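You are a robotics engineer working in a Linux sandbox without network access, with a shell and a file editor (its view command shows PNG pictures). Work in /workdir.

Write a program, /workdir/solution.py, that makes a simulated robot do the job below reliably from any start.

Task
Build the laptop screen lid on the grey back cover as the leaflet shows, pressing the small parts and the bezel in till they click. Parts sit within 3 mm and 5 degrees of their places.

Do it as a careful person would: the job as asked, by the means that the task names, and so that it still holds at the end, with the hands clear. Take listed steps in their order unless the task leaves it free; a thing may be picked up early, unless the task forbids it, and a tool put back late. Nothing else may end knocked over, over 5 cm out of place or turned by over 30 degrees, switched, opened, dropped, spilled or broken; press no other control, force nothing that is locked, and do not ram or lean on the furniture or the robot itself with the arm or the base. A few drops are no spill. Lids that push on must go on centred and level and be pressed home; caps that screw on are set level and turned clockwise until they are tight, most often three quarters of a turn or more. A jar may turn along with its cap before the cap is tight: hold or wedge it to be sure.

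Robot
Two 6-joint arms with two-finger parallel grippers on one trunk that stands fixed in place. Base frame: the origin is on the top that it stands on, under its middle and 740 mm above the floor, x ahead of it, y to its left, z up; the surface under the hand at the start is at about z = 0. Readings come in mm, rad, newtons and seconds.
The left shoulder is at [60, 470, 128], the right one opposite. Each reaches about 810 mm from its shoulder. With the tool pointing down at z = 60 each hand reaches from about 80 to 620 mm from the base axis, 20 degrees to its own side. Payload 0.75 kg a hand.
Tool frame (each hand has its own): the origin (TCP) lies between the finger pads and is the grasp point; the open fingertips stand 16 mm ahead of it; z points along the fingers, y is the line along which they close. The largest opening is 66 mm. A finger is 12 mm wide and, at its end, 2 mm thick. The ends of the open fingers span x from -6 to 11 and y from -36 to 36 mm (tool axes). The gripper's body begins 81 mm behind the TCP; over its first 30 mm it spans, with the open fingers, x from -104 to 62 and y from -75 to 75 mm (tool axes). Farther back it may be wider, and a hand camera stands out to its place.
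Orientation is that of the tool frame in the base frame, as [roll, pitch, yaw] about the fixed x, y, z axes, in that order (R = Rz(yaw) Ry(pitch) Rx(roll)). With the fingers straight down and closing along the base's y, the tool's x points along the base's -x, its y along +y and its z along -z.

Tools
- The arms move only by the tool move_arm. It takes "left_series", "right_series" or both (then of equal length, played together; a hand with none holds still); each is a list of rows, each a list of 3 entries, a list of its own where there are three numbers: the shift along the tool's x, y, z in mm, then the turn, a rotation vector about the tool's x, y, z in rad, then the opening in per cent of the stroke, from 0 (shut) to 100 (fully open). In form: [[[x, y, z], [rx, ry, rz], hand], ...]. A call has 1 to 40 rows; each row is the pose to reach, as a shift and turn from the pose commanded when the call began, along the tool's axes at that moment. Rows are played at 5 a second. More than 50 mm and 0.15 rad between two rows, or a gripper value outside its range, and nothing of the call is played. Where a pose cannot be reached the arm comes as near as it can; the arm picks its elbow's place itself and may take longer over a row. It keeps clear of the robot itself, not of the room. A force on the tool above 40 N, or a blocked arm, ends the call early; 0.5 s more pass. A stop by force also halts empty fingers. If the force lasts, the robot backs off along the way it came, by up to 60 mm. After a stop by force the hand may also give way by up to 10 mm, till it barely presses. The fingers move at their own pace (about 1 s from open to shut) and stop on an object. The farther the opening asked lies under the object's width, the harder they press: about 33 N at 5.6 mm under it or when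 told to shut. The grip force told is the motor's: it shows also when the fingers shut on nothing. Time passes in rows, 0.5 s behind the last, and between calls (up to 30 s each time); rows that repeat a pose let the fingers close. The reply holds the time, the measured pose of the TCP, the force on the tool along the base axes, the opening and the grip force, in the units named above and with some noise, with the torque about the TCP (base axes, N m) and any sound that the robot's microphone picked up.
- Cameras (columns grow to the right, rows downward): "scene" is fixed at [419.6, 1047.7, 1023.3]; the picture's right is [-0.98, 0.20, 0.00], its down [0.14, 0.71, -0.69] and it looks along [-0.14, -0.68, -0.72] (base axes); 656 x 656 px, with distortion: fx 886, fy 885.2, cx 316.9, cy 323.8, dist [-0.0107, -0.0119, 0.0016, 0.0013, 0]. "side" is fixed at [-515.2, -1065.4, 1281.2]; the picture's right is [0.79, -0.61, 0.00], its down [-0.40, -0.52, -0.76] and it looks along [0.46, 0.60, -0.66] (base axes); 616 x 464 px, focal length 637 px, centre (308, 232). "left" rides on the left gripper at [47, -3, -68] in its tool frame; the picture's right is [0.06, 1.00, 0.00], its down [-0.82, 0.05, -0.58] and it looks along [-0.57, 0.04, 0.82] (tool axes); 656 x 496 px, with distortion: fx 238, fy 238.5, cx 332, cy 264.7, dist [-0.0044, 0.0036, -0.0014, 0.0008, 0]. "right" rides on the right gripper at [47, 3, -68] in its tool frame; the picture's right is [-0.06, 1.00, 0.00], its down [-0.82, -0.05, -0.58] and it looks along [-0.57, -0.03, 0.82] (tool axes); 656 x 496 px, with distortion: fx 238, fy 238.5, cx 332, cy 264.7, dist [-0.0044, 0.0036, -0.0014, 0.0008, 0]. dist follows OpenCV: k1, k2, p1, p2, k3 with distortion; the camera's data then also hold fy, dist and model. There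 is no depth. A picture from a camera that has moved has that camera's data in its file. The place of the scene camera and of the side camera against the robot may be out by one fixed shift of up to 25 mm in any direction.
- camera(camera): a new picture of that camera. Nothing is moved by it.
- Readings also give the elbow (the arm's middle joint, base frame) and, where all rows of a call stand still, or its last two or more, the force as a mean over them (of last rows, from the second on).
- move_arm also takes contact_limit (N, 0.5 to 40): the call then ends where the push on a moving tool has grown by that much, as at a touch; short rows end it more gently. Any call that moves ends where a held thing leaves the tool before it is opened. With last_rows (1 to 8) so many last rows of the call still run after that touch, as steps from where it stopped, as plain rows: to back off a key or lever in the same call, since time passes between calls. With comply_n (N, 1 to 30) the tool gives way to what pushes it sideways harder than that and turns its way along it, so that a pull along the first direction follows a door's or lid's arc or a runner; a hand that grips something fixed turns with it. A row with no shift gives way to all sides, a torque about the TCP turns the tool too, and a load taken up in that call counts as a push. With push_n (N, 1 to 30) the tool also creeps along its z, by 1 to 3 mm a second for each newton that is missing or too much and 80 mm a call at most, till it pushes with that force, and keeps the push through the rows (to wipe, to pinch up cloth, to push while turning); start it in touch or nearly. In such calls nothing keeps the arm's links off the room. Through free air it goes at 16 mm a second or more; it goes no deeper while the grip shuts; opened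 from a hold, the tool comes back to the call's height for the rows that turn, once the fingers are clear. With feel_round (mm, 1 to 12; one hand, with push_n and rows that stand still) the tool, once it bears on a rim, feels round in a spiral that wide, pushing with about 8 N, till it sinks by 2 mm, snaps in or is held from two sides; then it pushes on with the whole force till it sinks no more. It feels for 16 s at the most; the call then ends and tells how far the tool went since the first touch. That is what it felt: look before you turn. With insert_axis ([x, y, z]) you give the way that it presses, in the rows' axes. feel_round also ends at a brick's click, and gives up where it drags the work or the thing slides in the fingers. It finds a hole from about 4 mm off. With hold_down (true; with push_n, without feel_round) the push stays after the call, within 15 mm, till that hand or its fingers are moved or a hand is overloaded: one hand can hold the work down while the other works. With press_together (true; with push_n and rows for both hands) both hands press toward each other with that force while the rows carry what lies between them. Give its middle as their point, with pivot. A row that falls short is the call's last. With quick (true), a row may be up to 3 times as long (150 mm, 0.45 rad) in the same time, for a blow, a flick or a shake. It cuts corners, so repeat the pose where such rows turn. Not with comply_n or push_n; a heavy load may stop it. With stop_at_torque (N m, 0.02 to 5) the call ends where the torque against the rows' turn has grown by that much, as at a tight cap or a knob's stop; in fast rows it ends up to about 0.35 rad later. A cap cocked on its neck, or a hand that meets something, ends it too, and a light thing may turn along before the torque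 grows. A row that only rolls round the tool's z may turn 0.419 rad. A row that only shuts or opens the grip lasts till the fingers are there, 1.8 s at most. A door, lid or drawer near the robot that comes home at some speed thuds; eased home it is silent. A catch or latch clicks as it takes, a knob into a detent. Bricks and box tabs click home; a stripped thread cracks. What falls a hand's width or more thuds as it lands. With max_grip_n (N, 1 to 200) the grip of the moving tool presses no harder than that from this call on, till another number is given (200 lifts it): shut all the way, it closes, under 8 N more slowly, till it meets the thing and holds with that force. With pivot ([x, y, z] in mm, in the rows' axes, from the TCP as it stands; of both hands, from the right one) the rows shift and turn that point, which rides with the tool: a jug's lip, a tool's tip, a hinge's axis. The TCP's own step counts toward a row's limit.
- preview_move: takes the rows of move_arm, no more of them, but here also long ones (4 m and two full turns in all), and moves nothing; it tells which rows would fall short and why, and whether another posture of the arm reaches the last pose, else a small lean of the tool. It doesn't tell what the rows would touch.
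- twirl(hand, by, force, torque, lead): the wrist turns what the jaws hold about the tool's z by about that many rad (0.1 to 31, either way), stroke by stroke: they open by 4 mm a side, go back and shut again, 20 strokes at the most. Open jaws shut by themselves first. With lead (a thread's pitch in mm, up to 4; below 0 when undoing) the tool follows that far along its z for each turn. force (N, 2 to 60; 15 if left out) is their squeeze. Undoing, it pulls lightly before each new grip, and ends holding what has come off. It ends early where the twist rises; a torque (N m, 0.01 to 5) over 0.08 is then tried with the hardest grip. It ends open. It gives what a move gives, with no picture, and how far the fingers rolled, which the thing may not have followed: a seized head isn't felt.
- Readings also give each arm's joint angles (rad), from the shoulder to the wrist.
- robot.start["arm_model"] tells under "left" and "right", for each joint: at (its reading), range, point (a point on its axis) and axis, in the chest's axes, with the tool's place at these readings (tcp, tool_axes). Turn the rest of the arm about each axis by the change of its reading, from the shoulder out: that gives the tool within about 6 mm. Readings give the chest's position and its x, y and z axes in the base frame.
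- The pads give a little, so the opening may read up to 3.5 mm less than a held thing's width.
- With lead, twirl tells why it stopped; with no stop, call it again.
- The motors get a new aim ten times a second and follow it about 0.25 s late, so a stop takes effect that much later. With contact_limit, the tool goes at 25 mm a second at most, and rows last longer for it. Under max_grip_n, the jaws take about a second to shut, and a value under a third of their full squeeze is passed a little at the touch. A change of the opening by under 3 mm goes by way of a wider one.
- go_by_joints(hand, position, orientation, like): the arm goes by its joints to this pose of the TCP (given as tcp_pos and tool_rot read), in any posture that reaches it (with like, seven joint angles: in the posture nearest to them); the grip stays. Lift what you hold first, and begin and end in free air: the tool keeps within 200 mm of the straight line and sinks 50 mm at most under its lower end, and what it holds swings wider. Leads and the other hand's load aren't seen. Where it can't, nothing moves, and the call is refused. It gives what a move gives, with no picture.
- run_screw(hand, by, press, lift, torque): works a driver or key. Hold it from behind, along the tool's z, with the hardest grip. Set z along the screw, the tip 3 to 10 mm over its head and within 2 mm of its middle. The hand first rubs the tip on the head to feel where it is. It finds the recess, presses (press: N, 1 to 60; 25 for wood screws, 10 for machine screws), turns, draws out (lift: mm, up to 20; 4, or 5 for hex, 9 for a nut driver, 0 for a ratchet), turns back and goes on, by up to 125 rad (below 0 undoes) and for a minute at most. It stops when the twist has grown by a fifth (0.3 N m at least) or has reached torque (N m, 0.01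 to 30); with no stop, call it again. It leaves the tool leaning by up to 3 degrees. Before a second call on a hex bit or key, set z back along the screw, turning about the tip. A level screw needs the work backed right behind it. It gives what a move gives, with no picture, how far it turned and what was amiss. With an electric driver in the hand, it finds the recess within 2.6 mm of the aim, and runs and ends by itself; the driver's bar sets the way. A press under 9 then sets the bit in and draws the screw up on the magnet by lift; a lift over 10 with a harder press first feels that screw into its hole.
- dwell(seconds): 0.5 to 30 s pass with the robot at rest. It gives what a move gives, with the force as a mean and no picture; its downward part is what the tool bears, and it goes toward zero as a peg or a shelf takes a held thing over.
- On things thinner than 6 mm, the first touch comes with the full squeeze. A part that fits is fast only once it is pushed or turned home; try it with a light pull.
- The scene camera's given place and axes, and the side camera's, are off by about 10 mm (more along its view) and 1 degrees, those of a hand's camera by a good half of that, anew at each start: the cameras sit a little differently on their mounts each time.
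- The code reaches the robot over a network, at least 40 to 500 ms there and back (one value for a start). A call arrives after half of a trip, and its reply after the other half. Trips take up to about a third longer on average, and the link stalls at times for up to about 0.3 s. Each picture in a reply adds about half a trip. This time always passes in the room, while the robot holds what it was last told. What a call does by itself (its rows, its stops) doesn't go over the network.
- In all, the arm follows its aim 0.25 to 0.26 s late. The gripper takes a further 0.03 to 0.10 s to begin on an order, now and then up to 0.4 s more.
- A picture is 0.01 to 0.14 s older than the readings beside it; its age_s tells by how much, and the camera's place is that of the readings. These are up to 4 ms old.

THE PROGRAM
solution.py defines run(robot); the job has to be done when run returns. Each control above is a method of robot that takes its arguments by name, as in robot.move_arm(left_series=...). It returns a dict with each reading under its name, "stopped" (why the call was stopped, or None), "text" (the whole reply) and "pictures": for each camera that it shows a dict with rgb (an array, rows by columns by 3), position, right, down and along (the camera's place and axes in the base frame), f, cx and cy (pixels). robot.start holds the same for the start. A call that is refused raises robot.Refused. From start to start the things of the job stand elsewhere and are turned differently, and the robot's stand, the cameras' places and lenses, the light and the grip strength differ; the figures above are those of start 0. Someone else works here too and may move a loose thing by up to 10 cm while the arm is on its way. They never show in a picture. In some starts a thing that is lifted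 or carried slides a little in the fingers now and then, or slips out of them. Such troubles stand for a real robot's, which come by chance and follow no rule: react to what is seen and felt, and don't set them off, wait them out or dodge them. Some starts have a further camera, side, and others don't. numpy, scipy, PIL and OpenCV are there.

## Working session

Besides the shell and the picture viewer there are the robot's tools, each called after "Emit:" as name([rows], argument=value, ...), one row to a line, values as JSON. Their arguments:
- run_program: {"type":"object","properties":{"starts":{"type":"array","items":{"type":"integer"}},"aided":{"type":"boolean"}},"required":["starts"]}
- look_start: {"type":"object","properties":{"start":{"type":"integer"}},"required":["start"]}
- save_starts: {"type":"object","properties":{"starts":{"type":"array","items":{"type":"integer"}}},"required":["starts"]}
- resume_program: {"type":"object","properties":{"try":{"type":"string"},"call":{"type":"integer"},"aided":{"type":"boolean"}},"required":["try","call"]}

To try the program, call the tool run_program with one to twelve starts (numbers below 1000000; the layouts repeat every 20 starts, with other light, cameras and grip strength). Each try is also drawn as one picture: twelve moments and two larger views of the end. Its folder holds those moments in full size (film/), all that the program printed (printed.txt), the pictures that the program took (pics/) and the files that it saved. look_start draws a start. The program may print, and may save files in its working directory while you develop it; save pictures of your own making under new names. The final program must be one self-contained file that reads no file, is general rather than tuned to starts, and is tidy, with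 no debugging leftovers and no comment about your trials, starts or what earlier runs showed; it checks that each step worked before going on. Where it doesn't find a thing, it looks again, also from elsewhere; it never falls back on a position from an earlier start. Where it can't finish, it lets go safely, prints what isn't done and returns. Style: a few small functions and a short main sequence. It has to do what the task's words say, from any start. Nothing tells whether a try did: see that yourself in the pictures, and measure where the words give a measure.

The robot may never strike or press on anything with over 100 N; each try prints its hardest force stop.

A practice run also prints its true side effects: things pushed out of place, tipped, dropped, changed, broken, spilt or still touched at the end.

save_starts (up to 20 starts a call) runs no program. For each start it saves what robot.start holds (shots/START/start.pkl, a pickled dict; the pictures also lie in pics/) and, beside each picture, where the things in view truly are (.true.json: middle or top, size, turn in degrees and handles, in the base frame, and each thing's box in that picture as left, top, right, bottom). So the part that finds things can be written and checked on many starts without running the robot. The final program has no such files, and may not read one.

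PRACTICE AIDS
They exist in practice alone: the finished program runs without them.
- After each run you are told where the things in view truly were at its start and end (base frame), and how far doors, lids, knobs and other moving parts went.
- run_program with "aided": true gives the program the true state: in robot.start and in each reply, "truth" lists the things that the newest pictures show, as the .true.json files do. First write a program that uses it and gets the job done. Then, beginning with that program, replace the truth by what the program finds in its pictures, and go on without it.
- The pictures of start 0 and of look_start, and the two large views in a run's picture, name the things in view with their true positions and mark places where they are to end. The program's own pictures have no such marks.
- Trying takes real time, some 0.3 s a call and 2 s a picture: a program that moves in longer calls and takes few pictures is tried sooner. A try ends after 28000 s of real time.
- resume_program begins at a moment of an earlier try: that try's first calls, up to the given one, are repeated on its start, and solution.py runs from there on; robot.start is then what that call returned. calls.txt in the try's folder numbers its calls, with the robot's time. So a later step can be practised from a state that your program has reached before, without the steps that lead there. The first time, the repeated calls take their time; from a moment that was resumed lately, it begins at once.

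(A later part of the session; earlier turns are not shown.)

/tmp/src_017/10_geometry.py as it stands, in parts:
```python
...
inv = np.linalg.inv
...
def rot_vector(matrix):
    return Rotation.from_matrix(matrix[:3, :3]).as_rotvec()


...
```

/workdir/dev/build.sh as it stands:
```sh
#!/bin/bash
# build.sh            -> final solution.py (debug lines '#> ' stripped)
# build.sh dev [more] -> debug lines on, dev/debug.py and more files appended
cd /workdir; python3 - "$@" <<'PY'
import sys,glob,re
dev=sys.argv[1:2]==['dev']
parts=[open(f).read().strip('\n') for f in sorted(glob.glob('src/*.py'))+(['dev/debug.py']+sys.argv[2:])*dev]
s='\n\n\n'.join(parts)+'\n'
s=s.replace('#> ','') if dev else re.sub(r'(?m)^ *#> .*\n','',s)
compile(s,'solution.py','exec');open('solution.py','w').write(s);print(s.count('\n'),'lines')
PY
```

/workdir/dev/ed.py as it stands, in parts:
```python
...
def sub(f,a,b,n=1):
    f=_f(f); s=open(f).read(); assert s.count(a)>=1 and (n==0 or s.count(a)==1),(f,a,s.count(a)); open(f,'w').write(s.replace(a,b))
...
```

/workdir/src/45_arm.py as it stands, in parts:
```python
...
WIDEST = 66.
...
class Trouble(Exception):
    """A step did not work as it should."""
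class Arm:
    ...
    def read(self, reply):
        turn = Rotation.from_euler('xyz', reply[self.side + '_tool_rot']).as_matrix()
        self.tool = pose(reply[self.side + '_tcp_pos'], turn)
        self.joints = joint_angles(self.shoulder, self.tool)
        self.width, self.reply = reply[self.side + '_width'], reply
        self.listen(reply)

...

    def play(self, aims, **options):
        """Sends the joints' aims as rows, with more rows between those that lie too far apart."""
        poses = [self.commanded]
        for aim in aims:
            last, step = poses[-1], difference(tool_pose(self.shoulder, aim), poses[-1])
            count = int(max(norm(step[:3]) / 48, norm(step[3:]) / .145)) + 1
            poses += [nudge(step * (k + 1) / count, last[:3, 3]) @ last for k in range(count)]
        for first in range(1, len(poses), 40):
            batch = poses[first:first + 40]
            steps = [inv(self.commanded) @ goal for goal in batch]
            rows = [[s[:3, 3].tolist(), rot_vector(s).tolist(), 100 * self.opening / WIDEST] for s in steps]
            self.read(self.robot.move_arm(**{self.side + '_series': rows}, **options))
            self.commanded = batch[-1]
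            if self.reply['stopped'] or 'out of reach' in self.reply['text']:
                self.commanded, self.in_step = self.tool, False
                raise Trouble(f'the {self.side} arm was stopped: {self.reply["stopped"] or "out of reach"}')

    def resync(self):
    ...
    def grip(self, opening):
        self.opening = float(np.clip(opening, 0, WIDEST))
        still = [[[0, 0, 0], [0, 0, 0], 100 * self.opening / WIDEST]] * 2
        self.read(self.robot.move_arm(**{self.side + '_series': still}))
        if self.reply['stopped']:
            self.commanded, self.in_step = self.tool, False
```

```bash
cd /workdir && cat src/70_plan.py src/80_handling.py
```

```text
# ---------------------------------------------------------------- planning a move

Move = collections.namedtuple('Move', 'cost arm thing grasp width origin goal')
HOVER = 40.  # how high over a thing the hand stops to look at it
ROOM = 6.  # how far each finger stands off a thing before it grips


def level_grasps(kind):
    """The ways to hold a thing: the tips' pose in its frame, its width there and a cost."""
    if 'hinge' in kind:
        return [(flat(-20.5, 0, 2.5, np.pi), 26, 0), (flat(-20.5, 0, 2.5), 26, 1)]
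    if kind == 'panel':
        return [(flat(3, s * 85.3, 7, yaw), 2, 0) for s in BOTH for yaw in (0, np.pi)]
    if kind == 'bezel':
        return [(flat(-86, 0, 6, s * np.pi / 2), 33, 0) for s in BOTH]
    length, width, height, _ = SMALL_PARTS[kind]
    by_the_ends = [(flat(0, 0, height - 3.4, yaw), length, 1.5 if kind == 'cap' else 3) for yaw in (0, np.pi)]
    return by_the_ends + [(flat(0, 0, height - 3.4, s * np.pi / 2), width, 0) for s in BOTH if kind != 'cap']


def grasps(kind):
    """The level grasps, and the same with the hand leaning, which reaches farther."""
    for (grasp, width, cost), lean in itertools.product(level_grasps(kind), (0, 10, -10, 20, -20, 30, -30, 38)):
        leaning = grasp @ pose((-3 * rad(lean), 0, 4 * abs(np.sin(rad(lean)))), rot_y(rad(lean)))
        yield leaning, width, cost + (lean / (22 if lean > 0 else 15)) ** 2


def reach_cost(arm, tips):
    if not all(arm.reaches(pose(UP * height) @ tips, .05) for height in (0, HOVER)):
        return np.inf
    joints = arm.joints_for(tips)
    return 6 * max(LOWEST[2] + .5 - joints[2], 0) + 3 * max(abs(joints[5]) - 2.6, 0)


def crowding_cost(bench, arm, tips, opening, things):
    """A cost that grows as the fingers and the hand come near the things and the robot's own mast and feet."""
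    fingers, hand = carry_balls(tips, finger_balls(round(opening))), carry_balls(tips, HAND_BALLS)
    pillars = bench.pillars()
    near = min(gap_to_bodies(fingers, things), gap_to_balls(fingers, pillars) - 4)
    far = min(gap_to_bodies(hand, things), gap_to_balls(hand, pillars), gap_to_balls(hand, base_balls(arm.shoulder)) / 3,
              gap_to_balls(link_balls(arm.shoulder, arm.joints_for(tips)), MAST_BALLS))
    return (max(6 - near, 0) / 2) ** 2 + (max(20 - far, 0) / 6) ** 2


def plan_move(bench, thing, goals, arms=None):
    """The cheapest way to take the thing to one of the (pose, cost) goals, or None."""
    best = Move(40, *[None] * 6)
    for arm, (grasp, width, cost) in itertools.product(arms or bench.arms, grasps(thing.kind)):
        cost += reach_cost(arm, thing.pose @ grasp)
        cost += sum(1.5 for move in bench.failed if move.arm is arm and move.grasp[:3, 1] @ grasp[:3, 1] > .9)
        if cost < best.cost:
            cost += crowding_cost(bench, arm, thing.pose @ grasp, min(width + 2 * ROOM, WIDEST), bench.things(thing))
        for goal, goal_cost in goals:
            if cost + goal_cost < best.cost and cost + goal_cost + reach_cost(arm, goal @ grasp) < best.cost:
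                total = cost + goal_cost + reach_cost(arm, goal @ grasp)
                total += crowding_cost(bench, arm, goal @ grasp, width, bench.scenery)
                best = min(best, Move(total, arm, thing, grasp, width, thing.pose, goal), key=lambda move: move.cost)
    return best if best.arm else None


def thing_on_top(bench, thing, move):
    """The loose panel or bezel, if it lies over the thing or leaves the fingers no room."""
    for large in bench.sightings(*LARGE):
        if large is not thing and (thing.kind not in LARGE or large.place[2] > thing.place[2]):
            if large.gaps(thing.points(100)).min() < 2:
                return large
            if move and thing.kind not in LARGE:
                fingers = finger_balls(round(min(move.width + 2 * ROOM, WIDEST)))
                if gap_to_bodies(carry_balls(thing.pose @ move.grasp, fingers), [large]) < 1.5:
                    return large
    return None


def spots_aside(bench, thing, centre, span, keep_off):
    """(pose, cost) goals round the centre where the thing keeps off the others and off the (points, weight) given."""
    pillars = bench.pillars()
    feet = [carry(flat(x, y, 0, angle), (radius, 0, 0)) for x, y, z, radius in pillars[pillars[:, 2] < 1]
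            for angle in np.arange(0, 6.2, 1.05) if norm((x, y) - centre[:2]) < 400]
    lid = carry(bench.nest.pose, np.mgrid[-128:113:8j, -155:155:12j, 0:1].reshape(3, -1).T)
    groups = keep_off + [(np.vstack([lid] + feet + [other.points(100) for other in bench.scenery]), 30)]
    groups += [(other.points(60 if other.kind in LARGE else 12), 10 if other.kind in LARGE else 2)
               for other in bench.loose if other is not thing and not ('bar' in other.kind and thing.kind == 'bezel')]
    near = 1.5 * span + norm(thing.shape.size) / 2 + 30
    groups = [(points[norm((points - centre)[:, :2], axis=1) < near], weight) for points, weight in groups]
    points, weights = zip(*[group for group in groups if len(group[0])])
    starts, points = np.cumsum([0] + [len(group) for group in points[:-1]]), np.vstack(points)
    spots = []
    for yaw in yaw_of(bench.nest.pose) + rad(np.arange(0, 360, 30)):
        turned = []
        for shift in itertools.product(np.linspace(-span, span, 19), repeat=2):
            spot = Thing(thing.kind, flat(*(centre[:2] + shift), centre[2], yaw))
            crowding = np.maximum(1 - np.minimum.reduceat(spot.gaps(points), starts) / 28, 0) ** 2
            turned.append((spot.pose, crowding @ weights + norm(shift) / 150 + abs(wrap(yaw - yaw_of(thing.pose))) / 3))
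        spots += sorted(turned, key=lambda spot: spot[1])[:4]
    return spots
# ---------------------------------------------------------------- picking, putting and pressing

# How a kind is put in: the height over its seat where it first touches, the forces with which it is
# pressed in the grip, one after the other till it snaps, and those for the shut fingertips if it has not.
Seating = collections.namedtuple('Seating', 'touch forces pokes')
SEATINGS = collections.defaultdict(lambda: Seating(1.5, (2,), (0, 3, 6, 10)), {
    'left hinge': Seating(6, (1.5,), (0, 3, 6, 10)), 'right hinge': Seating(6, (1.5,), (0, 3, 6, 10)),
    'panel': Seating(2.5, (3,), ()), 'bezel': Seating(2, (3,), (3, 7, 10, 13)),
    'cap': Seating(5.5, (2, 4), (0, 2, 4, 7)), 'bumper': Seating(4.2, (3,), (0, 3, 6, 10))})
GRASP_TOLERANCE = np.array([1, 1, .7, .02, .02, .02])
LINE_UP = 6.  # how far over its first touch a thing is lined up


class Hold:
    """A thing between the fingers of an arm."""

    def __init__(self, move):
        self.arm, self.thing, self.grasp, self.width, self.origin = move.arm, move.thing, move.grasp, move.width, move.thing.pose
        grip = inv(self.arm.tips()) @ self.origin
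        # the closing fingers centre the thing and square it up
        held = grip @ move.grasp
        squaring = np.cross(held[:3, 1], [0, 1, 0]) * (self.thing.kind not in LARGE)
        self.grip = nudge(np.r_[0, -held[1, 3], 0, squaring], held[:3, 3]) @ grip

    def follow(self):
        self.thing.pose = self.arm.tips() @ self.grip

    def is_empty(self):
        return self.arm.width < max(self.width - 3.5, .35)

    def check(self):
        if self.is_empty() or self.arm.width > self.width + 2.5:
            raise Trouble(f'the {self.thing.kind} is not in the fingers as it should be')

    def fit(self, bench, views, give, tries):
        """The score and the grip that the views show, if the thing may have moved by so much along the tips' axes."""
        self.follow()
        tips = self.arm.tips()
        axes = np.kron(np.eye(2), tips[:3, :3]) * give
        self.thing.spread = spread_of(.05, .05, .001, .001)
        self.thing.loosen(axes @ axes.T, tips[:3, 3])
        return bench.measure(self.thing, views, tries), inv(tips) @ self.thing.pose

    def measure(self, bench, views, may_have_slid=True):
        """Sees in the views how the thing sits in the fingers now."""
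        self.check()
        if self.thing.kind in SMALL_PARTS:  # too small to tell its tilt
            give, slide = [.8, .3, .15, .003, .003, .012], [4, .3, .15, .003, .003, .012]
        elif self.thing.kind in LARGE:
            give, slide = [1.5, .5, .5, .03, .03, .012], [6, 1, 2, .08, .1, .025]
        else:
            give, slide = [1, .3, .3, .012, .03, .015], [3, .5, 1, .03, .1, .03]
        score, grip = self.fit(bench, views, give, 3)
        if self.thing.kind in SMALL_PARTS and bench.is_over_lid(self.thing.place):
            score, grip = score + .1, self.grip  # the lid's edges behind it would draw it aside
        if may_have_slid and score < .6:
            slid_score, slid_grip = self.fit(bench, views, slide, 12)
            grip = slid_grip if slid_score > max(score + .17, .5) else grip
            #> grip is slid_grip and say('SLID', round(score, 2), round(slid_score, 2), show(difference(grip, self.grip)))
        self.grip = grip
        self.follow()
        #> note_truth(bench, self.thing)


def leeway(bench, thing, across):
    """How far off a thing at rest may be from where it was seen."""
    if thing.kind in LARGE:
        return spread_of(across, .5, .006, .02)
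    return spread_of(1.5, 1, .02, .05) if bench.is_over_lid(thing.place) else spread_of(across, .2, .004, .05)


def find_again(bench, arm, thing):
    """Finds the thing from where the hand hovers now. It may have been moved since it was last seen."""
    view, before = bench.look(arm), thing.pose
    bench.check_large(view)
    bench.notice([view])
    recognised, thing.spread = thing.pose is not before, leeway(bench, thing, 4)
    if thing in bench.loose and thing.measure(view, bench.bodies(), 4).score < .5 and not recognised:
        bench.forget(thing)
    if thing not in bench.loose:
        raise Trouble(f'the {thing.kind} is not where it was seen')


def close_on(bench, move):
    """Brings the open fingers exactly beside the thing and shuts them."""
    arm, tips = move.arm, move.thing.pose @ move.grasp
    arm.settle(tips, GRASP_TOLERANCE, 6)
    #> say('at grasp', show(difference(tips, arm.tips())), 'bias', arm.bias * 1e3)
    if not arm.settle(tips, 2.3 * GRASP_TOLERANCE, 3):
        raise Trouble(f'the fingers did not get down beside the {move.thing.kind}')
    bench.hold = Hold(move)
    arm.grip(0)
    #> say('width', arm.width)
    bench.hold.check()


def pick(bench, move):
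    """Grips the thing that the hand hovers over, and lifts it."""
    arm, thing, snaps = move.arm, move.thing, bench.sounds.count('snap')
    bench.move, arm.opening = move, min(move.width + 2 * ROOM, WIDEST)
    arm.glide(pose(UP * 3) @ thing.pose @ move.grasp, .3)
    arm.settle(thing.pose @ move.grasp, 2 * GRASP_TOLERANCE, 3)
    thing.spread = leeway(bench, thing, 2)
    thing.measure(bench.look(arm), bench.bodies())
    close_on(bench, move)
    if bench.sounds.count('snap') > snaps:
        raise Trouble(f'the {thing.kind} clicked in as it was gripped')
    arm.glide(pose(UP * 28) @ arm.tips(), .2)
    bench.hold.measure(bench, [bench.look(arm)])


def carry_over(bench, goal, height):
    hold = bench.hold
    bench.travel(hold.arm, pose(UP * height) @ goal @ inv(hold.grip), .45 if hold.thing.kind in LARGE else .8)
    hold.check()


def let_go(bench):
    """Takes the push off, opens the fingers a little and lifts them clear."""
    arm = bench.hold.arm
    arm.relax()
    bench.hold.follow()
    arm.grip(arm.width + 12)
    bench.hold = None
    arm.glide(pose(UP * 32) @ arm.tips(), .3)


def lower(bench, goal, forces):
    """Lets the held thing down to the goal, and presses harder and harder till it snaps."""
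    hold = bench.hold
    depth = (hold.arm.tips() @ hold.grip @ hold.grasp)[2, 3] - (goal @ hold.grasp)[2, 3]
    for force in forces:
        hold.arm.press(max(depth, 0), force)
        #> say('press', force, show(difference(hold.arm.tips() @ hold.grip, goal)), hold.arm.reply[hold.arm.side + '_force'], hold.arm.width)
        depth = 0
        if bench.clicked():
            break


def put_down(bench, goal):
    """Sets the held thing down anywhere on the bench."""
    hold = bench.hold
    carry_over(bench, goal, 25)
    hold.arm.glide(pose(UP * 7) @ goal @ inv(hold.grip), .25)
    lower(bench, goal, (0, 2))
    let_go(bench)
    hold.thing.spread = spread_of(3, 3, .03, .03)
    if hold.thing.kind in LARGE:
        bench.check_large(bench.look(hold.arm))


def side_view_pose(bench, arm):
    """A pose from which the free hand sees its own end of the lid: from straight above, if the other leaves it room."""
    for yaw, lean, eye in ((90, 15, (0, 145, 165)), (90, 25, (0, 205, 155)), (-90, -25, (0, 265, 155))):
        turn = rot_z(arm.sign * rad(yaw)) @ rot_y(rad(lean))
        tips = bench.nest.pose @ pose(np.multiply(eye, (1, arm.sign, 1)) - turn @ arm.mount[:3, 3], turn)
        if arm.reaches(tips) and bench.clearance(arm, [arm.joints_for(tips)]) > 20:
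            break
    #> say('side view', yaw, lean, arm.reaches(tips), round(bench.clearance(arm, [arm.joints_for(tips)])))
    return tips


def look_at_seat(bench, arm, kind):
    """Views of a thing at its seat. A large one, which hides much of the lid, is also seen from the other hand."""
    return [bench.look(arm, kind != 'panel')] + ([bench.look(bench.other(arm), True)] if kind in LARGE else [])


def line_up(bench, goal):
    """Brings the held thing just over its seat, by nudging and looking in turn."""
    hold, kind = bench.hold, bench.hold.thing.kind
    arm, touch = hold.arm, pose(UP * SEATINGS[kind].touch) @ goal
    tolerance = np.array([.7, .7, 2, .014, .014, .005] if kind in LARGE else [.7, .7, 2.3, .03, .03, .02])
    hold.measure(bench, look_at_seat(bench, arm, kind), kind != 'cap')  # a black cap does not show against the bezel
    if not arm.reaches(goal @ inv(hold.grip)):
        raise Trouble(f'the {kind} has turned in the fingers')
    arm.glide(pose(UP * (LINE_UP + 1)) @ touch @ inv(hold.grip), .3)
    for number in range(6):
        arm.settle(touch, .8 * tolerance, 6, LINE_UP, hold.grip)
        views = look_at_seat(bench, arm, kind)
        if kind not in SMALL_PARTS:  # so near its seat, a small part's edges can't be told from the seat's
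            hold.measure(bench, views, False)
        #> say('miss', show(difference(touch, hold.thing.pose))); kind in SMALL_PARTS and note_truth(bench, hold.thing)
        if arm.settle(touch, tolerance * (1.1 + number / 5), 0, LINE_UP, hold.grip):
            return
    raise Trouble(f'the {kind} could not be lined up')


def touch_down(bench, goal):
    """Sets the held thing on its seat. If it lands beside it, it is lifted and lined up anew."""
    hold = bench.hold
    for number in range(4):
        carry_over(bench, goal, 25)
        if hold.thing.kind in LARGE and number == 0:
            helper = bench.other(hold.arm)
            helper.opening = WIDEST
            bench.travel(helper, side_view_pose(bench, helper))
        line_up(bench, goal)
        lower(bench, goal, (0,))
        hold.follow()
        miss = difference(hold.thing.pose, goal)
        #> say('TOUCH', hold.thing.kind, show(miss))
        if bench.clicked() or abs(miss[:2]).max() < (1.2 if hold.thing.kind in SMALL_PARTS else 1.6) + .2 * number:
            return
        hold.arm.glide(pose(UP * 3) @ hold.arm.tips(), .2)
        if bench.clicked():
            return lower(bench, goal, (0,))
    raise Trouble(f'the {hold.thing.kind} does not go into its seat')


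def square_up(bench, thing, goal):
    """Turns a part that has clicked in askew straight, by shutting the fingers on it."""
    thing.pose = goal
    move = plan_move(bench, thing, [(goal, 0)])
    move.arm.opening = min(move.width + 3 * ROOM, WIDEST)
    bench.go(move.arm, pose(UP * 15) @ goal @ move.grasp)
    bench.look(move.arm)
    close_on(bench, move)
    let_go(bench)


def press_on(bench, point, forces):
    """Presses on a point of the lid with the shut fingertips, harder and harder till something snaps."""
    options = []
    for arm, yaw, lean in itertools.product(bench.arms, np.arange(4) * np.pi / 2, (0, .2, -.2, .4, -.4)):
        tips = pose(point, bench.nest.pose[:3, :3] @ rot_z(yaw) @ rot_y(lean)) @ pose((-5 * np.sign(lean), 0, 0))
        cost = reach_cost(arm, tips) + 5 * abs(lean) + norm(arm.joints_for(tips) - arm.joints) / 2
        options.append((cost + crowding_cost(bench, arm, tips, 0, bench.scenery), arm, tips))
    _, arm, tips = min(options, key=lambda option: option[0])
    arm.opening, snaps = 0, bench.sounds.count('snap')
    bench.go(arm, pose(UP * 18) @ tips)
    bench.look(arm)
    arm.settle(tips, [1, 1, 3, .04, .04, .06], 6, 10)
    depth = arm.tips()[2, 3] - tips[2, 3]
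    for force in forces:
        arm.press(max(depth, 0), force)
        #> say('poke', carry(inv(bench.nest.pose), point), force, show(difference(arm.tips(), tips)), arm.reply[arm.side + '_force'])
        depth = 0
        if bench.sounds.count('snap') > snaps:
            break
    arm.relax()
    arm.glide(pose(UP * 28) @ arm.tips())


def back_off(bench):
    """After a trouble: takes the hands up from the work, and puts back what they still hold."""
    hold = bench.hold
    bench.failed, bench.move = bench.failed + [bench.move] * bool(bench.move), None
    if hold:
        hold.follow()
        if hold.is_empty():
            bench.forget(hold.thing)
            bench.hold, bench.astray = None, hold.thing.kind
        elif bench.clicked() or norm(hold.thing.place - hold.origin[:3, 3]) < 8:
            let_go(bench)
    for arm in bench.arms:
        if arm.tips()[2, 3] < 40:
            arm.glide(pose(UP * 35) @ arm.tips(), .3)
        if not arm.in_step:
            arm.resync()
    if bench.hold:
        put_down(bench, hold.origin)


def attempt(bench, action, *arguments):
    """Carries out an action, and backs off if it runs into trouble. Tells whether it went through."""
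    for number in range(5):
        try:
            back_off(bench) if number else action(bench, *arguments)
            return number == 0
        except Trouble as trouble:
            print(trouble)
    raise Trouble('the hands cannot be got clear')
```

```bash
cd /workdir && cat src/90_job.py dev/debug.py dev/snd.sh dev/f.sh dev/k.sh
```

```text
# ---------------------------------------------------------------- the job

SEATS = {'left hinge': [(-89.3, 112, FLOOR)], 'right hinge': [(-89.3, -112, FLOOR)],
         'panel': [(3, 0, FLOOR + 3)], 'bezel': [(0, 0, FLOOR + .1)],
         **{kind: part[3] for kind, part in SMALL_PARTS.items()}}


def approach(bench, thing, goals):
    """Plans the thing's move, hovers over it and plans again with what is seen from there."""
    move = plan_move(bench, thing, goals)
    for _ in range(3):
        if not move or thing_on_top(bench, thing, move):
            break
        #> say('== move', thing.kind, move.arm.side, round(move.cost, 1), 'grasp', showp(move.grasp), 'from', showp(thing.pose), 'to', showp(move.goal))
        bench.move, move.arm.opening = move, min(move.width + 26, WIDEST)
        bench.go(move.arm, pose(UP * HOVER) @ thing.pose @ move.grasp)
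        find_again(bench, move.arm, thing)
        hovering, move = move.arm, plan_move(bench, thing, goals, [move.arm])
        if move and norm(difference(pose(UP * HOVER) @ thing.pose @ move.grasp, hovering.tips()) * [1, 1, 1, 50, 50, 50]) < 30:
            break
    return move


def set_aside(bench, thing, goals):
    move = approach(bench, thing, goals)
    if not move:
        raise Trouble(f'the {thing.kind} cannot be set aside')
    pick(bench, move)
    put_down(bench, move.goal)


def clear_away(bench, large, points):
    """Moves the loose panel to a bare place beside the work, or shifts the bezel till the points are uncovered."""
    was = large.place
    first_place, _ = bench.covered.setdefault(large.kind, (was, large.footprint()))
    if large.kind == 'bezel':
        goals = spots_aside(bench, large, np.r_[first_place[:2], 8], 105, [(group, 12 / len(points)) for group in points])
    else:
        arm = min(bench.arms, key=lambda arm: arm.sign * sum(bezel.place[1] for bezel in bench.sightings('bezel')))
        centre = bench.nest.place + [0, arm.sign * 560, 0]
        tops = [TopView(view_from_above(bench, centre + [x, 0, 0], 300), 5, 1.5, []) for x in (-110, 90)]
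        clutter = np.unique(np.vstack([top.places[top.clutter()] for top in tops]) // 15, axis=0) * 15 + 7.5
        clutter = clutter[large.gaps(clutter) > 20]
        strange = np.unique(clutter[~bench.holds_place(clutter)] // 30, axis=0) * 30
        bench.strange = np.c_[strange + [15, 15, 45], np.full(len(strange), 20)]
        goals = spots_aside(bench, large, centre, 120, [(clutter, 10)])
    set_aside(bench, large, goals)
    bench.clues.append(was)


def look_under(bench, large, kind):
    """Moves the panel or the bezel off the ground that it has covered all along, and looks there for that kind."""
    first_place, points = bench.covered.get(large.kind, (large.place, large.footprint()))
    points = points[large.gaps(points) < 8]
    bench.covered[large.kind] = first_place, points
    if len(points) and not bench.credible(kind):
        clear_away(bench, large, points[::len(points) // 40 + 1, None])
        follow_clues(bench, kind)


def find(bench, kind):
    """The clearest sighting of a kind. If there is none it looks again, also under the panel and the bezel."""
    follow_clues(bench, kind, ORDER[len(bench.built):].count(kind))
    look_everywhere(bench, kind, .9)
    for cover_up in ('panel', 'bezel', 'bezel'):
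        for large in bench.sightings(cover_up):
            look_under(bench, large, kind)
    look_everywhere(bench, kind, -.9)
    if not bench.sightings(kind):
        raise Trouble(f'no {kind} was found')
    return (bench.credible(kind) or bench.sightings(kind))[0]


def free_seats(bench, kind):
    """The (pose, cost) goals that are still open to a kind; small parts go in either way round."""
    seats = [bench.nest.pose @ pose(seat) for seat in SEATS[kind]]
    return [(seat @ flat(0, 0, 0, yaw), 0) for seat in seats for yaw in ((0, np.pi) if kind in SMALL_PARTS else (0,))
            if not any(thing.kind == kind and norm(thing.place - seat[:3, 3]) < 20 for thing in bench.built)]


def sits_in(bench, arm, thing, goal):
    """Looks whether the thing, just let go, lies in its seat."""
    arm.grip(WIDEST)
    thing.pose = pose(UP * .7) @ goal
    views = look_at_seat(bench, arm, thing.kind)
    if thing.kind in SMALL_PARTS:  # its seat's edges are so like its own that only a much better fit elsewhere counts
        others = [body for body in bench.bodies() if body is not thing]
        score = Thing(thing.kind, thing.pose, spread_of(.8, .7, .01, .025)).measure(views[0], others, 3, (6, 3), 0).score
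        thing.spread = spread_of(3, 1, .04, .25)
        thing.measure(views[0], others, 16, least=max(score + .2, .5))
    else:
        thing.spread = spread_of(2, 2.5, .02, .02)
        score = bench.measure(thing, views, 8)
    miss = difference(thing.pose, goal)
    #> say('SITS', thing.kind, round(score, 2), show(miss)); note_truth(bench, thing)
    if thing.kind == 'panel':  # it gives no click, so nothing else tells that it rests on a rib
        return score > .4 and abs(miss[:2]).max() < 1.8 and tilt_of(thing.pose) < rad(1)
    return (score > .35 or thing.kind in SMALL_PARTS) and norm(miss[:2]) < 2.5 and miss[2] < 4.5 and abs(miss[5]) < rad(4)


def pressing_points(kind):
    """The points of a thing that are pressed, one after the other, till it clicks. The panel only lies in its place."""
    if kind in SMALL_PARTS:
        length, _, height, _ = SMALL_PARTS[kind]
        return [(0, y, height) for y in ([0, length / 4, -length / 4] if length > 20 else [0, 0])]
    return {'panel': [], 'bezel': [(-86, 0, 9), (89, 30, 9), (0, 137, 9), (0, -137, 9)]}.get(kind, [(0, 0, 1.7)] * 2)


def press_home(bench, move):
    """Checks that the thing lies in its seat, and presses on it till it has clicked."""
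    thing, goal, points = move.thing, move.goal, pressing_points(move.thing.kind)
    bench.astray = thing.kind
    if not sits_in(bench, move.arm, thing, goal):
        if not bench.clicked():
            raise Trouble(f'the {thing.kind} does not sit in its seat')
        if thing.kind in SMALL_PARTS:
            square_up(bench, thing, goal)
    for point in points:
        if not bench.clicked():
            press_on(bench, carry(goal, point), SEATINGS[thing.kind].pokes)
            #> note_truth(bench, thing)
    if points and not bench.clicked():
        raise Trouble(f'the {thing.kind} did not click')
    thing.pose = goal
    bench.loose = [other for other in bench.loose if other is not thing]
    bench.built.append(thing)


def put_in(bench, move):
    pick(bench, move)
    touch_down(bench, move.goal)
    if not bench.clicked():
        lower(bench, move.goal, SEATINGS[move.thing.kind].forces)
    let_go(bench)
    press_home(bench, move)


def work_on(bench, kind):
    """One step toward fitting a thing of that kind: clears the way, hands it across, or fits it."""
    for move in bench.failed[-1:]:
        if bench.clicked() and move.thing.kind == kind and norm(move.thing.place - move.goal[:3, 3]) < 12:
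            return press_home(bench, move)
    bench.sounds.clear()
    for large in bench.sightings(*LARGE):
        if large.kind != kind and bench.nest.gaps(large.points(200)).min() < 15:
            return clear_away(bench, large, [bench.nest.points()])
    thing = find(bench, kind)
    move = approach(bench, thing, free_seats(bench, kind))
    large = thing_on_top(bench, thing, move)
    if large:
        clear_away(bench, large, [thing.points()])
    elif move:
        put_in(bench, move)
    else:
        between_arms = np.r_[bench.nest.place[0] - 170, 0, 0]
        set_aside(bench, thing, spots_aside(bench, thing, between_arms, 70, []))


def fit(bench, kind):
    """Fits one thing of that kind, starting afresh after each trouble. Tells whether it is in."""
    count, bench.astray, bench.failed = len(bench.built), None, []
    for _ in range(9):
        attempt(bench, work_on, kind)
        if len(bench.built) > count:
            return True
    return False


def withdraw(bench):
    for arm in bench.arms:
        bench.park(arm)


def run(robot):
    #> robot = Logged(robot)
    bench = Bench(robot)
    #> DBG.bench = bench
    try:
        #> if not restore(bench): \
        get_to_know(bench)
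        for kind in ORDER[len(bench.built):]:
            #> say('=====', kind); checkpoint(bench)
            if not fit(bench, kind):
                break
        attempt(bench, withdraw)
    except (Trouble, robot.Refused) as trouble:
        print(trouble)
    #> except Exception as e: say(traceback.format_exc()); print('CRASH', repr(e))
    if len(bench.built) < len(ORDER):
        print('not fitted:', ', '.join(ORDER[len(bench.built):]))
    #> finish(bench)
# ================================================================ development only
import pickle, time, traceback, os, sys, builtins
np.set_printoptions(suppress=True, precision=1, linewidth=200)
DBG = type('D', (), dict(out=None, calls=0, t=0., pic=0, truth={}, n=0, t0=time.time(), log=[]))
def say(*a):
    if DBG.out is None: DBG.out = open('out.txt', 'w')
    builtins.print(f'[{DBG.calls} {DBG.t:.0f}s]', *a, file=DBG.out, flush=True)
def print(*a):
    builtins.print(*a); say('PRINT', *a)
def show(d): return np.array2string(np.r_[d[:3], np.degrees(d[3:])], precision=1)
def showp(T): return show(np.r_[T[:3, 3], Rotation.from_matrix(T[:3, :3]).as_euler('xyz')])
class Logged:
    def __init__(s, r):
        s.r = r; s.start = r.start; s.Refused = r.Refused; s.note(r.start)
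    def note(s, o):
        if o.get('truth'):
            for n in {t['name'] for t in o['truth']}:
                new = [t for t in o['truth'] if t['name'] == n]
                DBG.truth[n] = new + [t for t in DBG.truth.get(n, []) if all(norm(np.subtract(t['centre'], u['centre'])) > 3 for u in new)]
            DBG.last = o['truth']
    def __getattr__(s, name):
        def call(**kw):
            o = getattr(s.r, name)(**kw); DBG.calls += 1; DBG.t = o.get('t', DBG.t); s.note(o)
            if name == 'camera': DBG.pic = DBG.calls; o['pictures'][kw['camera']]['n'] = DBG.calls
            extra = [l for l in o['text'].split('\n') if l and not l.startswith(('t:', 'left_', 'right_', 'chest ', 'left joints allow', 'right joints allow', 'stops so far'))]
            if extra and name != 'camera': say('  TEXT', ' | '.join(extra)[:400])
            return o
        return call
_view_init = View.__init__
def _vi(self, picture, camera): _view_init(self, picture, camera); self.n = picture.get('n', 0)
View.__init__ = _vi
def keep(label, view, bodies, **more):
    names = {id(s): k for k, s in SHAPES.items()}
    with open('fits.pkl', 'ab') as f:
        pickle.dump(dict(label=label, n=view.n, camera=view.camera.copy(), free=cv2.imencode('.png', view.free)[1], bodies=[(names.get(id(s)), T) for s, T in bodies], **more), f)
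TRUE = {'aerial': 'copper aerial', 'microphone': 'pink microphone', 'webcam': 'green webcam board', 'catch': 'gold lid catch', 'clip': 'white wire clip', 'cap': 'hinge cap', 'bumper': 'red bumper',
        'left hinge': 'left lid hinge', 'right hinge': 'right lid hinge', 'panel': 'new display panel', 'bezel': 'new black bezel', 'cover': 'grey back cover'}
def tpose(kind, t):
    T = flat(*t['centre'][:2], t['foot_top_z'][0], rad(t['yaw'] + 90))
    return T @ pose((-35, -4 if 'left' in kind else 4, 0)) if 'hinge' in kind else T
def true_cover():
    if not hasattr(DBG, 'cover') and TRUE['cover'] in DBG.truth: DBG.cover = flat(*DBG.truth[TRUE['cover']][0]['centre'][:2], 0)
    return getattr(DBG, 'cover', None)
def rel(T): return inv(DBG.bench.nest.pose) @ T if DBG.bench.nest else T
def note_measure(thing, view, fit, before):
    if fit.support > 0:
        say(' see', thing.kind, view.n, f'{fit.score:.2f}/{fit.support:.0f}', show(difference(fit.motion @ before, before)), showp(rel(thing.pose))); keep(thing.kind, view, [(thing.shape, fit.motion @ before)])
def note_fix(bench, arm, view, fit, tips):
    if fit.support > 0:
        say(' fix', arm.side, view.n, f'{fit.score:.2f}/{fit.support:.0f}', show(difference(inv(fit.motion) @ tips, tips)))
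        keep('fix', view, [(t.shape, fit.motion @ t.pose) for t in [bench.nest] + bench.built], joints=arm.joints, side=arm.side, others=[(t.kind, t.pose) for t in bench.loose])
def note_truth(bench, thing):
    if true_cover() is None: return
    L = [(inv(true_cover()) @ tpose(thing.kind, t), t) for t in DBG.last if t['name'] == TRUE[thing.kind]]
    if L:
        T, t = min(L, key=lambda e: norm((e[0] - rel(thing.pose))[:3, 3]))
        say(' TRUE', thing.kind, showp(T), 'tilt', t['tilt'], t['foot_top_z'], 'est-true', (rel(thing.pose) - T)[:3, 3], 'cover', [np.subtract(u['centre'][:2], DBG.cover[:2, 3]) for u in DBG.last if u['name'] == TRUE['cover']])
def note_loose(bench, views):
    def err(t):
        if true_cover() is None or t.kind not in TRUE: return ''
        return '~%.0f' % min([norm((inv(true_cover()) @ tpose(t.kind, u) - rel(t.pose))[:2, 3]) for u in DBG.truth.get(TRUE[t.kind], [])], default=-1)
    say('loose', [v.n for v in views][:3], '; '.join(f'{t.kind} {rel(t.pose)[0, 3]:.0f},{rel(t.pose)[1, 3]:.0f} {t.clarity:.1f}{err(t)}' for t in sorted(bench.loose, key=lambda t: t.kind)))
    for v in views: keep('loose', v, [tuple(t) for t in bench.loose + bench.scenery])
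def checkpoint(bench):
    th = lambda L: [(t.kind, t.pose, t.spread, t.clarity) for t in L]
    with open('check.pkl', 'ab') as f:
        pickle.dump(dict(call=DBG.calls, t=DBG.t, cover=true_cover(), nest=bench.nest.pose, loose=th(bench.loose), built=th(bench.built), scenery=th(bench.scenery),
                         rest={k: v for k, v in vars(bench).items() if k not in ('arms', 'nest', 'hold', 'loose', 'built', 'scenery', 'failed', 'move')},
                         arms=[dict({k: v for k, v in vars(a).items() if k in ('local', 'bias', 'opening', 'commanded', 'mount', 'tool', 'joints', 'width')}, errors=a.calibration.errors, samples=a.calibration.samples) for a in bench.arms]), f)
CHECK = None
def restore(bench):
    if CHECK is None or bench.arms[0].robot.start['t'] < 1: return False
    import base64, zlib
    c = min(pickle.loads(zlib.decompress(base64.b64decode(CHECK))), key=lambda c: abs(c['t'] - bench.arms[0].robot.start['t'])); say('restored', c['call'], c['t'], bench.arms[0].robot.start['t'])
    DBG.calls = c['call']
    if c['cover'] is not None: DBG.cover = c['cover']
    bench.nest = Thing('nest', c['nest'])
    for k in ('loose', 'built', 'scenery'): setattr(bench, k, [Thing(*t) for t in c[k]])
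    bench.sounds.clear(); c['rest'].pop('sounds'); vars(bench).update(c['rest'])
    for a, d in zip(bench.arms, c['arms']):
        say('pose now - then', show(difference(a.tool, d['tool'])))
        a.calibration.errors, a.calibration.samples = d.pop('errors'), d.pop('samples'); [d.pop(k) for k in ('tool', 'joints')]; vars(a).update(d)
    return True
def finish(bench):
    pickle.dump(DBG.log, open('settle.pkl', 'wb'))
    say('END', bench.sounds, 'real', round(time.time() - DBG.t0), 'cpu', round(time.process_time()))
#!/bin/bash
for r in /workdir/runs/$1_start${2:-*}; do echo -n "${r##*start}: "; grep -E "=====|heard|poke|press |TOUCH|PRINT" $r/out.txt | sed -E 's/.*===== (left |right )?(...).*/|\2/; s/.*heard: ([a-z, ]*).*/<\1>/; s/.*poke \[[^]]*\] ([0-9.]+).*/k\1/; s/.*press ([0-9.]+).*/p\1/; s/.*TOUCH.*//; s/.*PRINT.*/!/; s/snap/S/g; s/pop/P/g' | tr -d '\n' | sed 's/k3k7k10k13/K/g; s/k0k3k6k10/K/g' | cut -c1-520; echo; done
#!/bin/bash
# f.sh RUN from_call to_call [extra exclude regex]
awk -v a=$2 -v b=$3 '{c=substr($1,2)+0; if (c>=a && c<=b) print}' /workdir/runs/$1/out.txt | grep -vE "${4:-NOTHING}" | sed -E 's/cover \[array\((.*)\)\]/\1/; s/cover \[\]//; s/ +/ /g; s/\[ /[/g; s/ \]/]/g; s/\. / /g; s/\.\]/]/g; s/ [0-9]+s\]/]/; s/\[0., 0\]$//; s/\(the readings are from after the stop\); the commanded pose is now the measured one//' | cut -c1-200
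#!/bin/bash
# k.sh RUN kind nth ncalls [exclude]
a=$(grep "===== $2" runs/$1/out.txt | sed -n ${3}p | sed 's/\[//; s/ .*//'); dev/f.sh $1 $a $((a+$4)) "${5:-loose|fix|travel|large|see|miss|width|at grasp}" | cut -c1-${6:-140}
```

```bash
cd /workdir && cat dev/ed.py && python3 - <<'E'
import sys; sys.path.insert(0,'dev')
from ed import *
sub('45',"""    def play(self, aims, **options):
""","""    def send(self, steps):
        \"\"\"Plays poses, given from the commanded one, with the present opening.\"\"\"
        rows = [[step[:3, 3].tolist(), rot_vector(step).tolist(), 100 * self.opening / WIDEST] for step in steps]
        try:
            self.read(self.robot.move_arm(**{self.side + '_series': rows}))
        except self.robot.Refused as refusal:
            raise Trouble(f'the {self.side} arm refused a move: {refusal}') from None
        self.commanded = self.commanded @ steps[-1]
        hindrance = self.reply['stopped'] or ('out of reach' in self.reply['text'] and 'out of reach')
        if hindrance:
            self.commanded, self.in_step = self.tool, False
        return hindrance

    def play(self, aims):
""")
sub('45',"""            batch = poses[first:first + 40]
            steps = [inv(self.commanded) @ goal for goal in batch]
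            rows = [[s[:3, 3].tolist(), rot_vector(s).tolist(), 100 * self.opening / WIDEST] for s in steps]
            self.read(self.robot.move_arm(**{self.side + '_series': rows}, **options))
            self.commanded = batch[-1]
            if self.reply['stopped'] or 'out of reach' in self.reply['text']:
                self.commanded, self.in_step = self.tool, False
                raise Trouble(f'the {self.side} arm was stopped: {self.reply["stopped"] or "out of reach"}')
""","""            hindrance = self.send(poses[first:first + 40])
            if hindrance:
                raise Trouble(f'the {self.side} arm was stopped: {hindrance}')
""")
sub('45',"""    def send(self, steps):
        \"\"\"Plays poses, given from the commanded one, with the present opening.\"\"\"
""","""    def send(self, poses):
        \"\"\"Plays poses of the tool with the present opening. Tells what hindered the arm, if anything did.\"\"\"
        steps = [inv(self.commanded) @ goal for goal in poses]
""")
sub('45',"""        self.commanded = self.commanded @ steps[-1]
""","""        self.commanded = poses[-1]
""")
sub('45',"""        still = [[[0, 0, 0], [0, 0, 0], 100 * self.opening / WIDEST]] * 2
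        self.read(self.robot.move_arm(**{self.side + '_series': still}))
        if self.reply['stopped']:
            self.commanded, self.in_step = self.tool, False
""","""        self.send([self.commanded] * 2)
""")
sub('45',"rows = [[step[:3, 3].tolist(), rot_vector(step).tolist(), 100 * self.opening / WIDEST] for step in steps]",
"rows = [[step[:3, 3].round(4).tolist(), rot_vector(step).round(7).tolist(), 100 * self.opening / WIDEST]\n                for step in steps]")
E
grep -n "options" src/45_arm.py; grep -h "TEXT" runs/018_start*/out.txt | sed -E 's/^\[[^]]*\] +TEXT //; s/[0-9.]+/N/g' | cut -c1-160 | sort | uniq -c | sort -rn | head -30; ./dev/build.sh dev
```

```text
import glob
def _f(f): return glob.glob(f'/workdir/src/{f}*')[0] if '/' not in f else f
def sub(f,a,b,n=1):
    f=_f(f); s=open(f).read(); assert s.count(a)>=1 and (n==0 or s.count(a)==1),(f,a,s.count(a)); open(f,'w').write(s.replace(a,b))
def between(f,a,b,new):
    f=_f(f); s=open(f).read(); i=s.index(a); j=s.index(b,i) if b else len(s); open(f,'w').write(s[:i]+new+s[j:])
175:            options = []
179:                options.append((norm(miss - effects @ step) ** 2 + norm(effects[:, choice] * .001) ** 2, tuple(step)))
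180:            step = np.array(min(options)[1])
    162 heard: snap
      7 heard: pop
      1 stopped in row N (right hand): the held thing left the tool; the commanded pose is now the measured one
      1 stopped in row N (left hand): the force on the tool passed its limit at N N (the readings are from after the stop); the commanded pose is now the measured one
1907 lines
```

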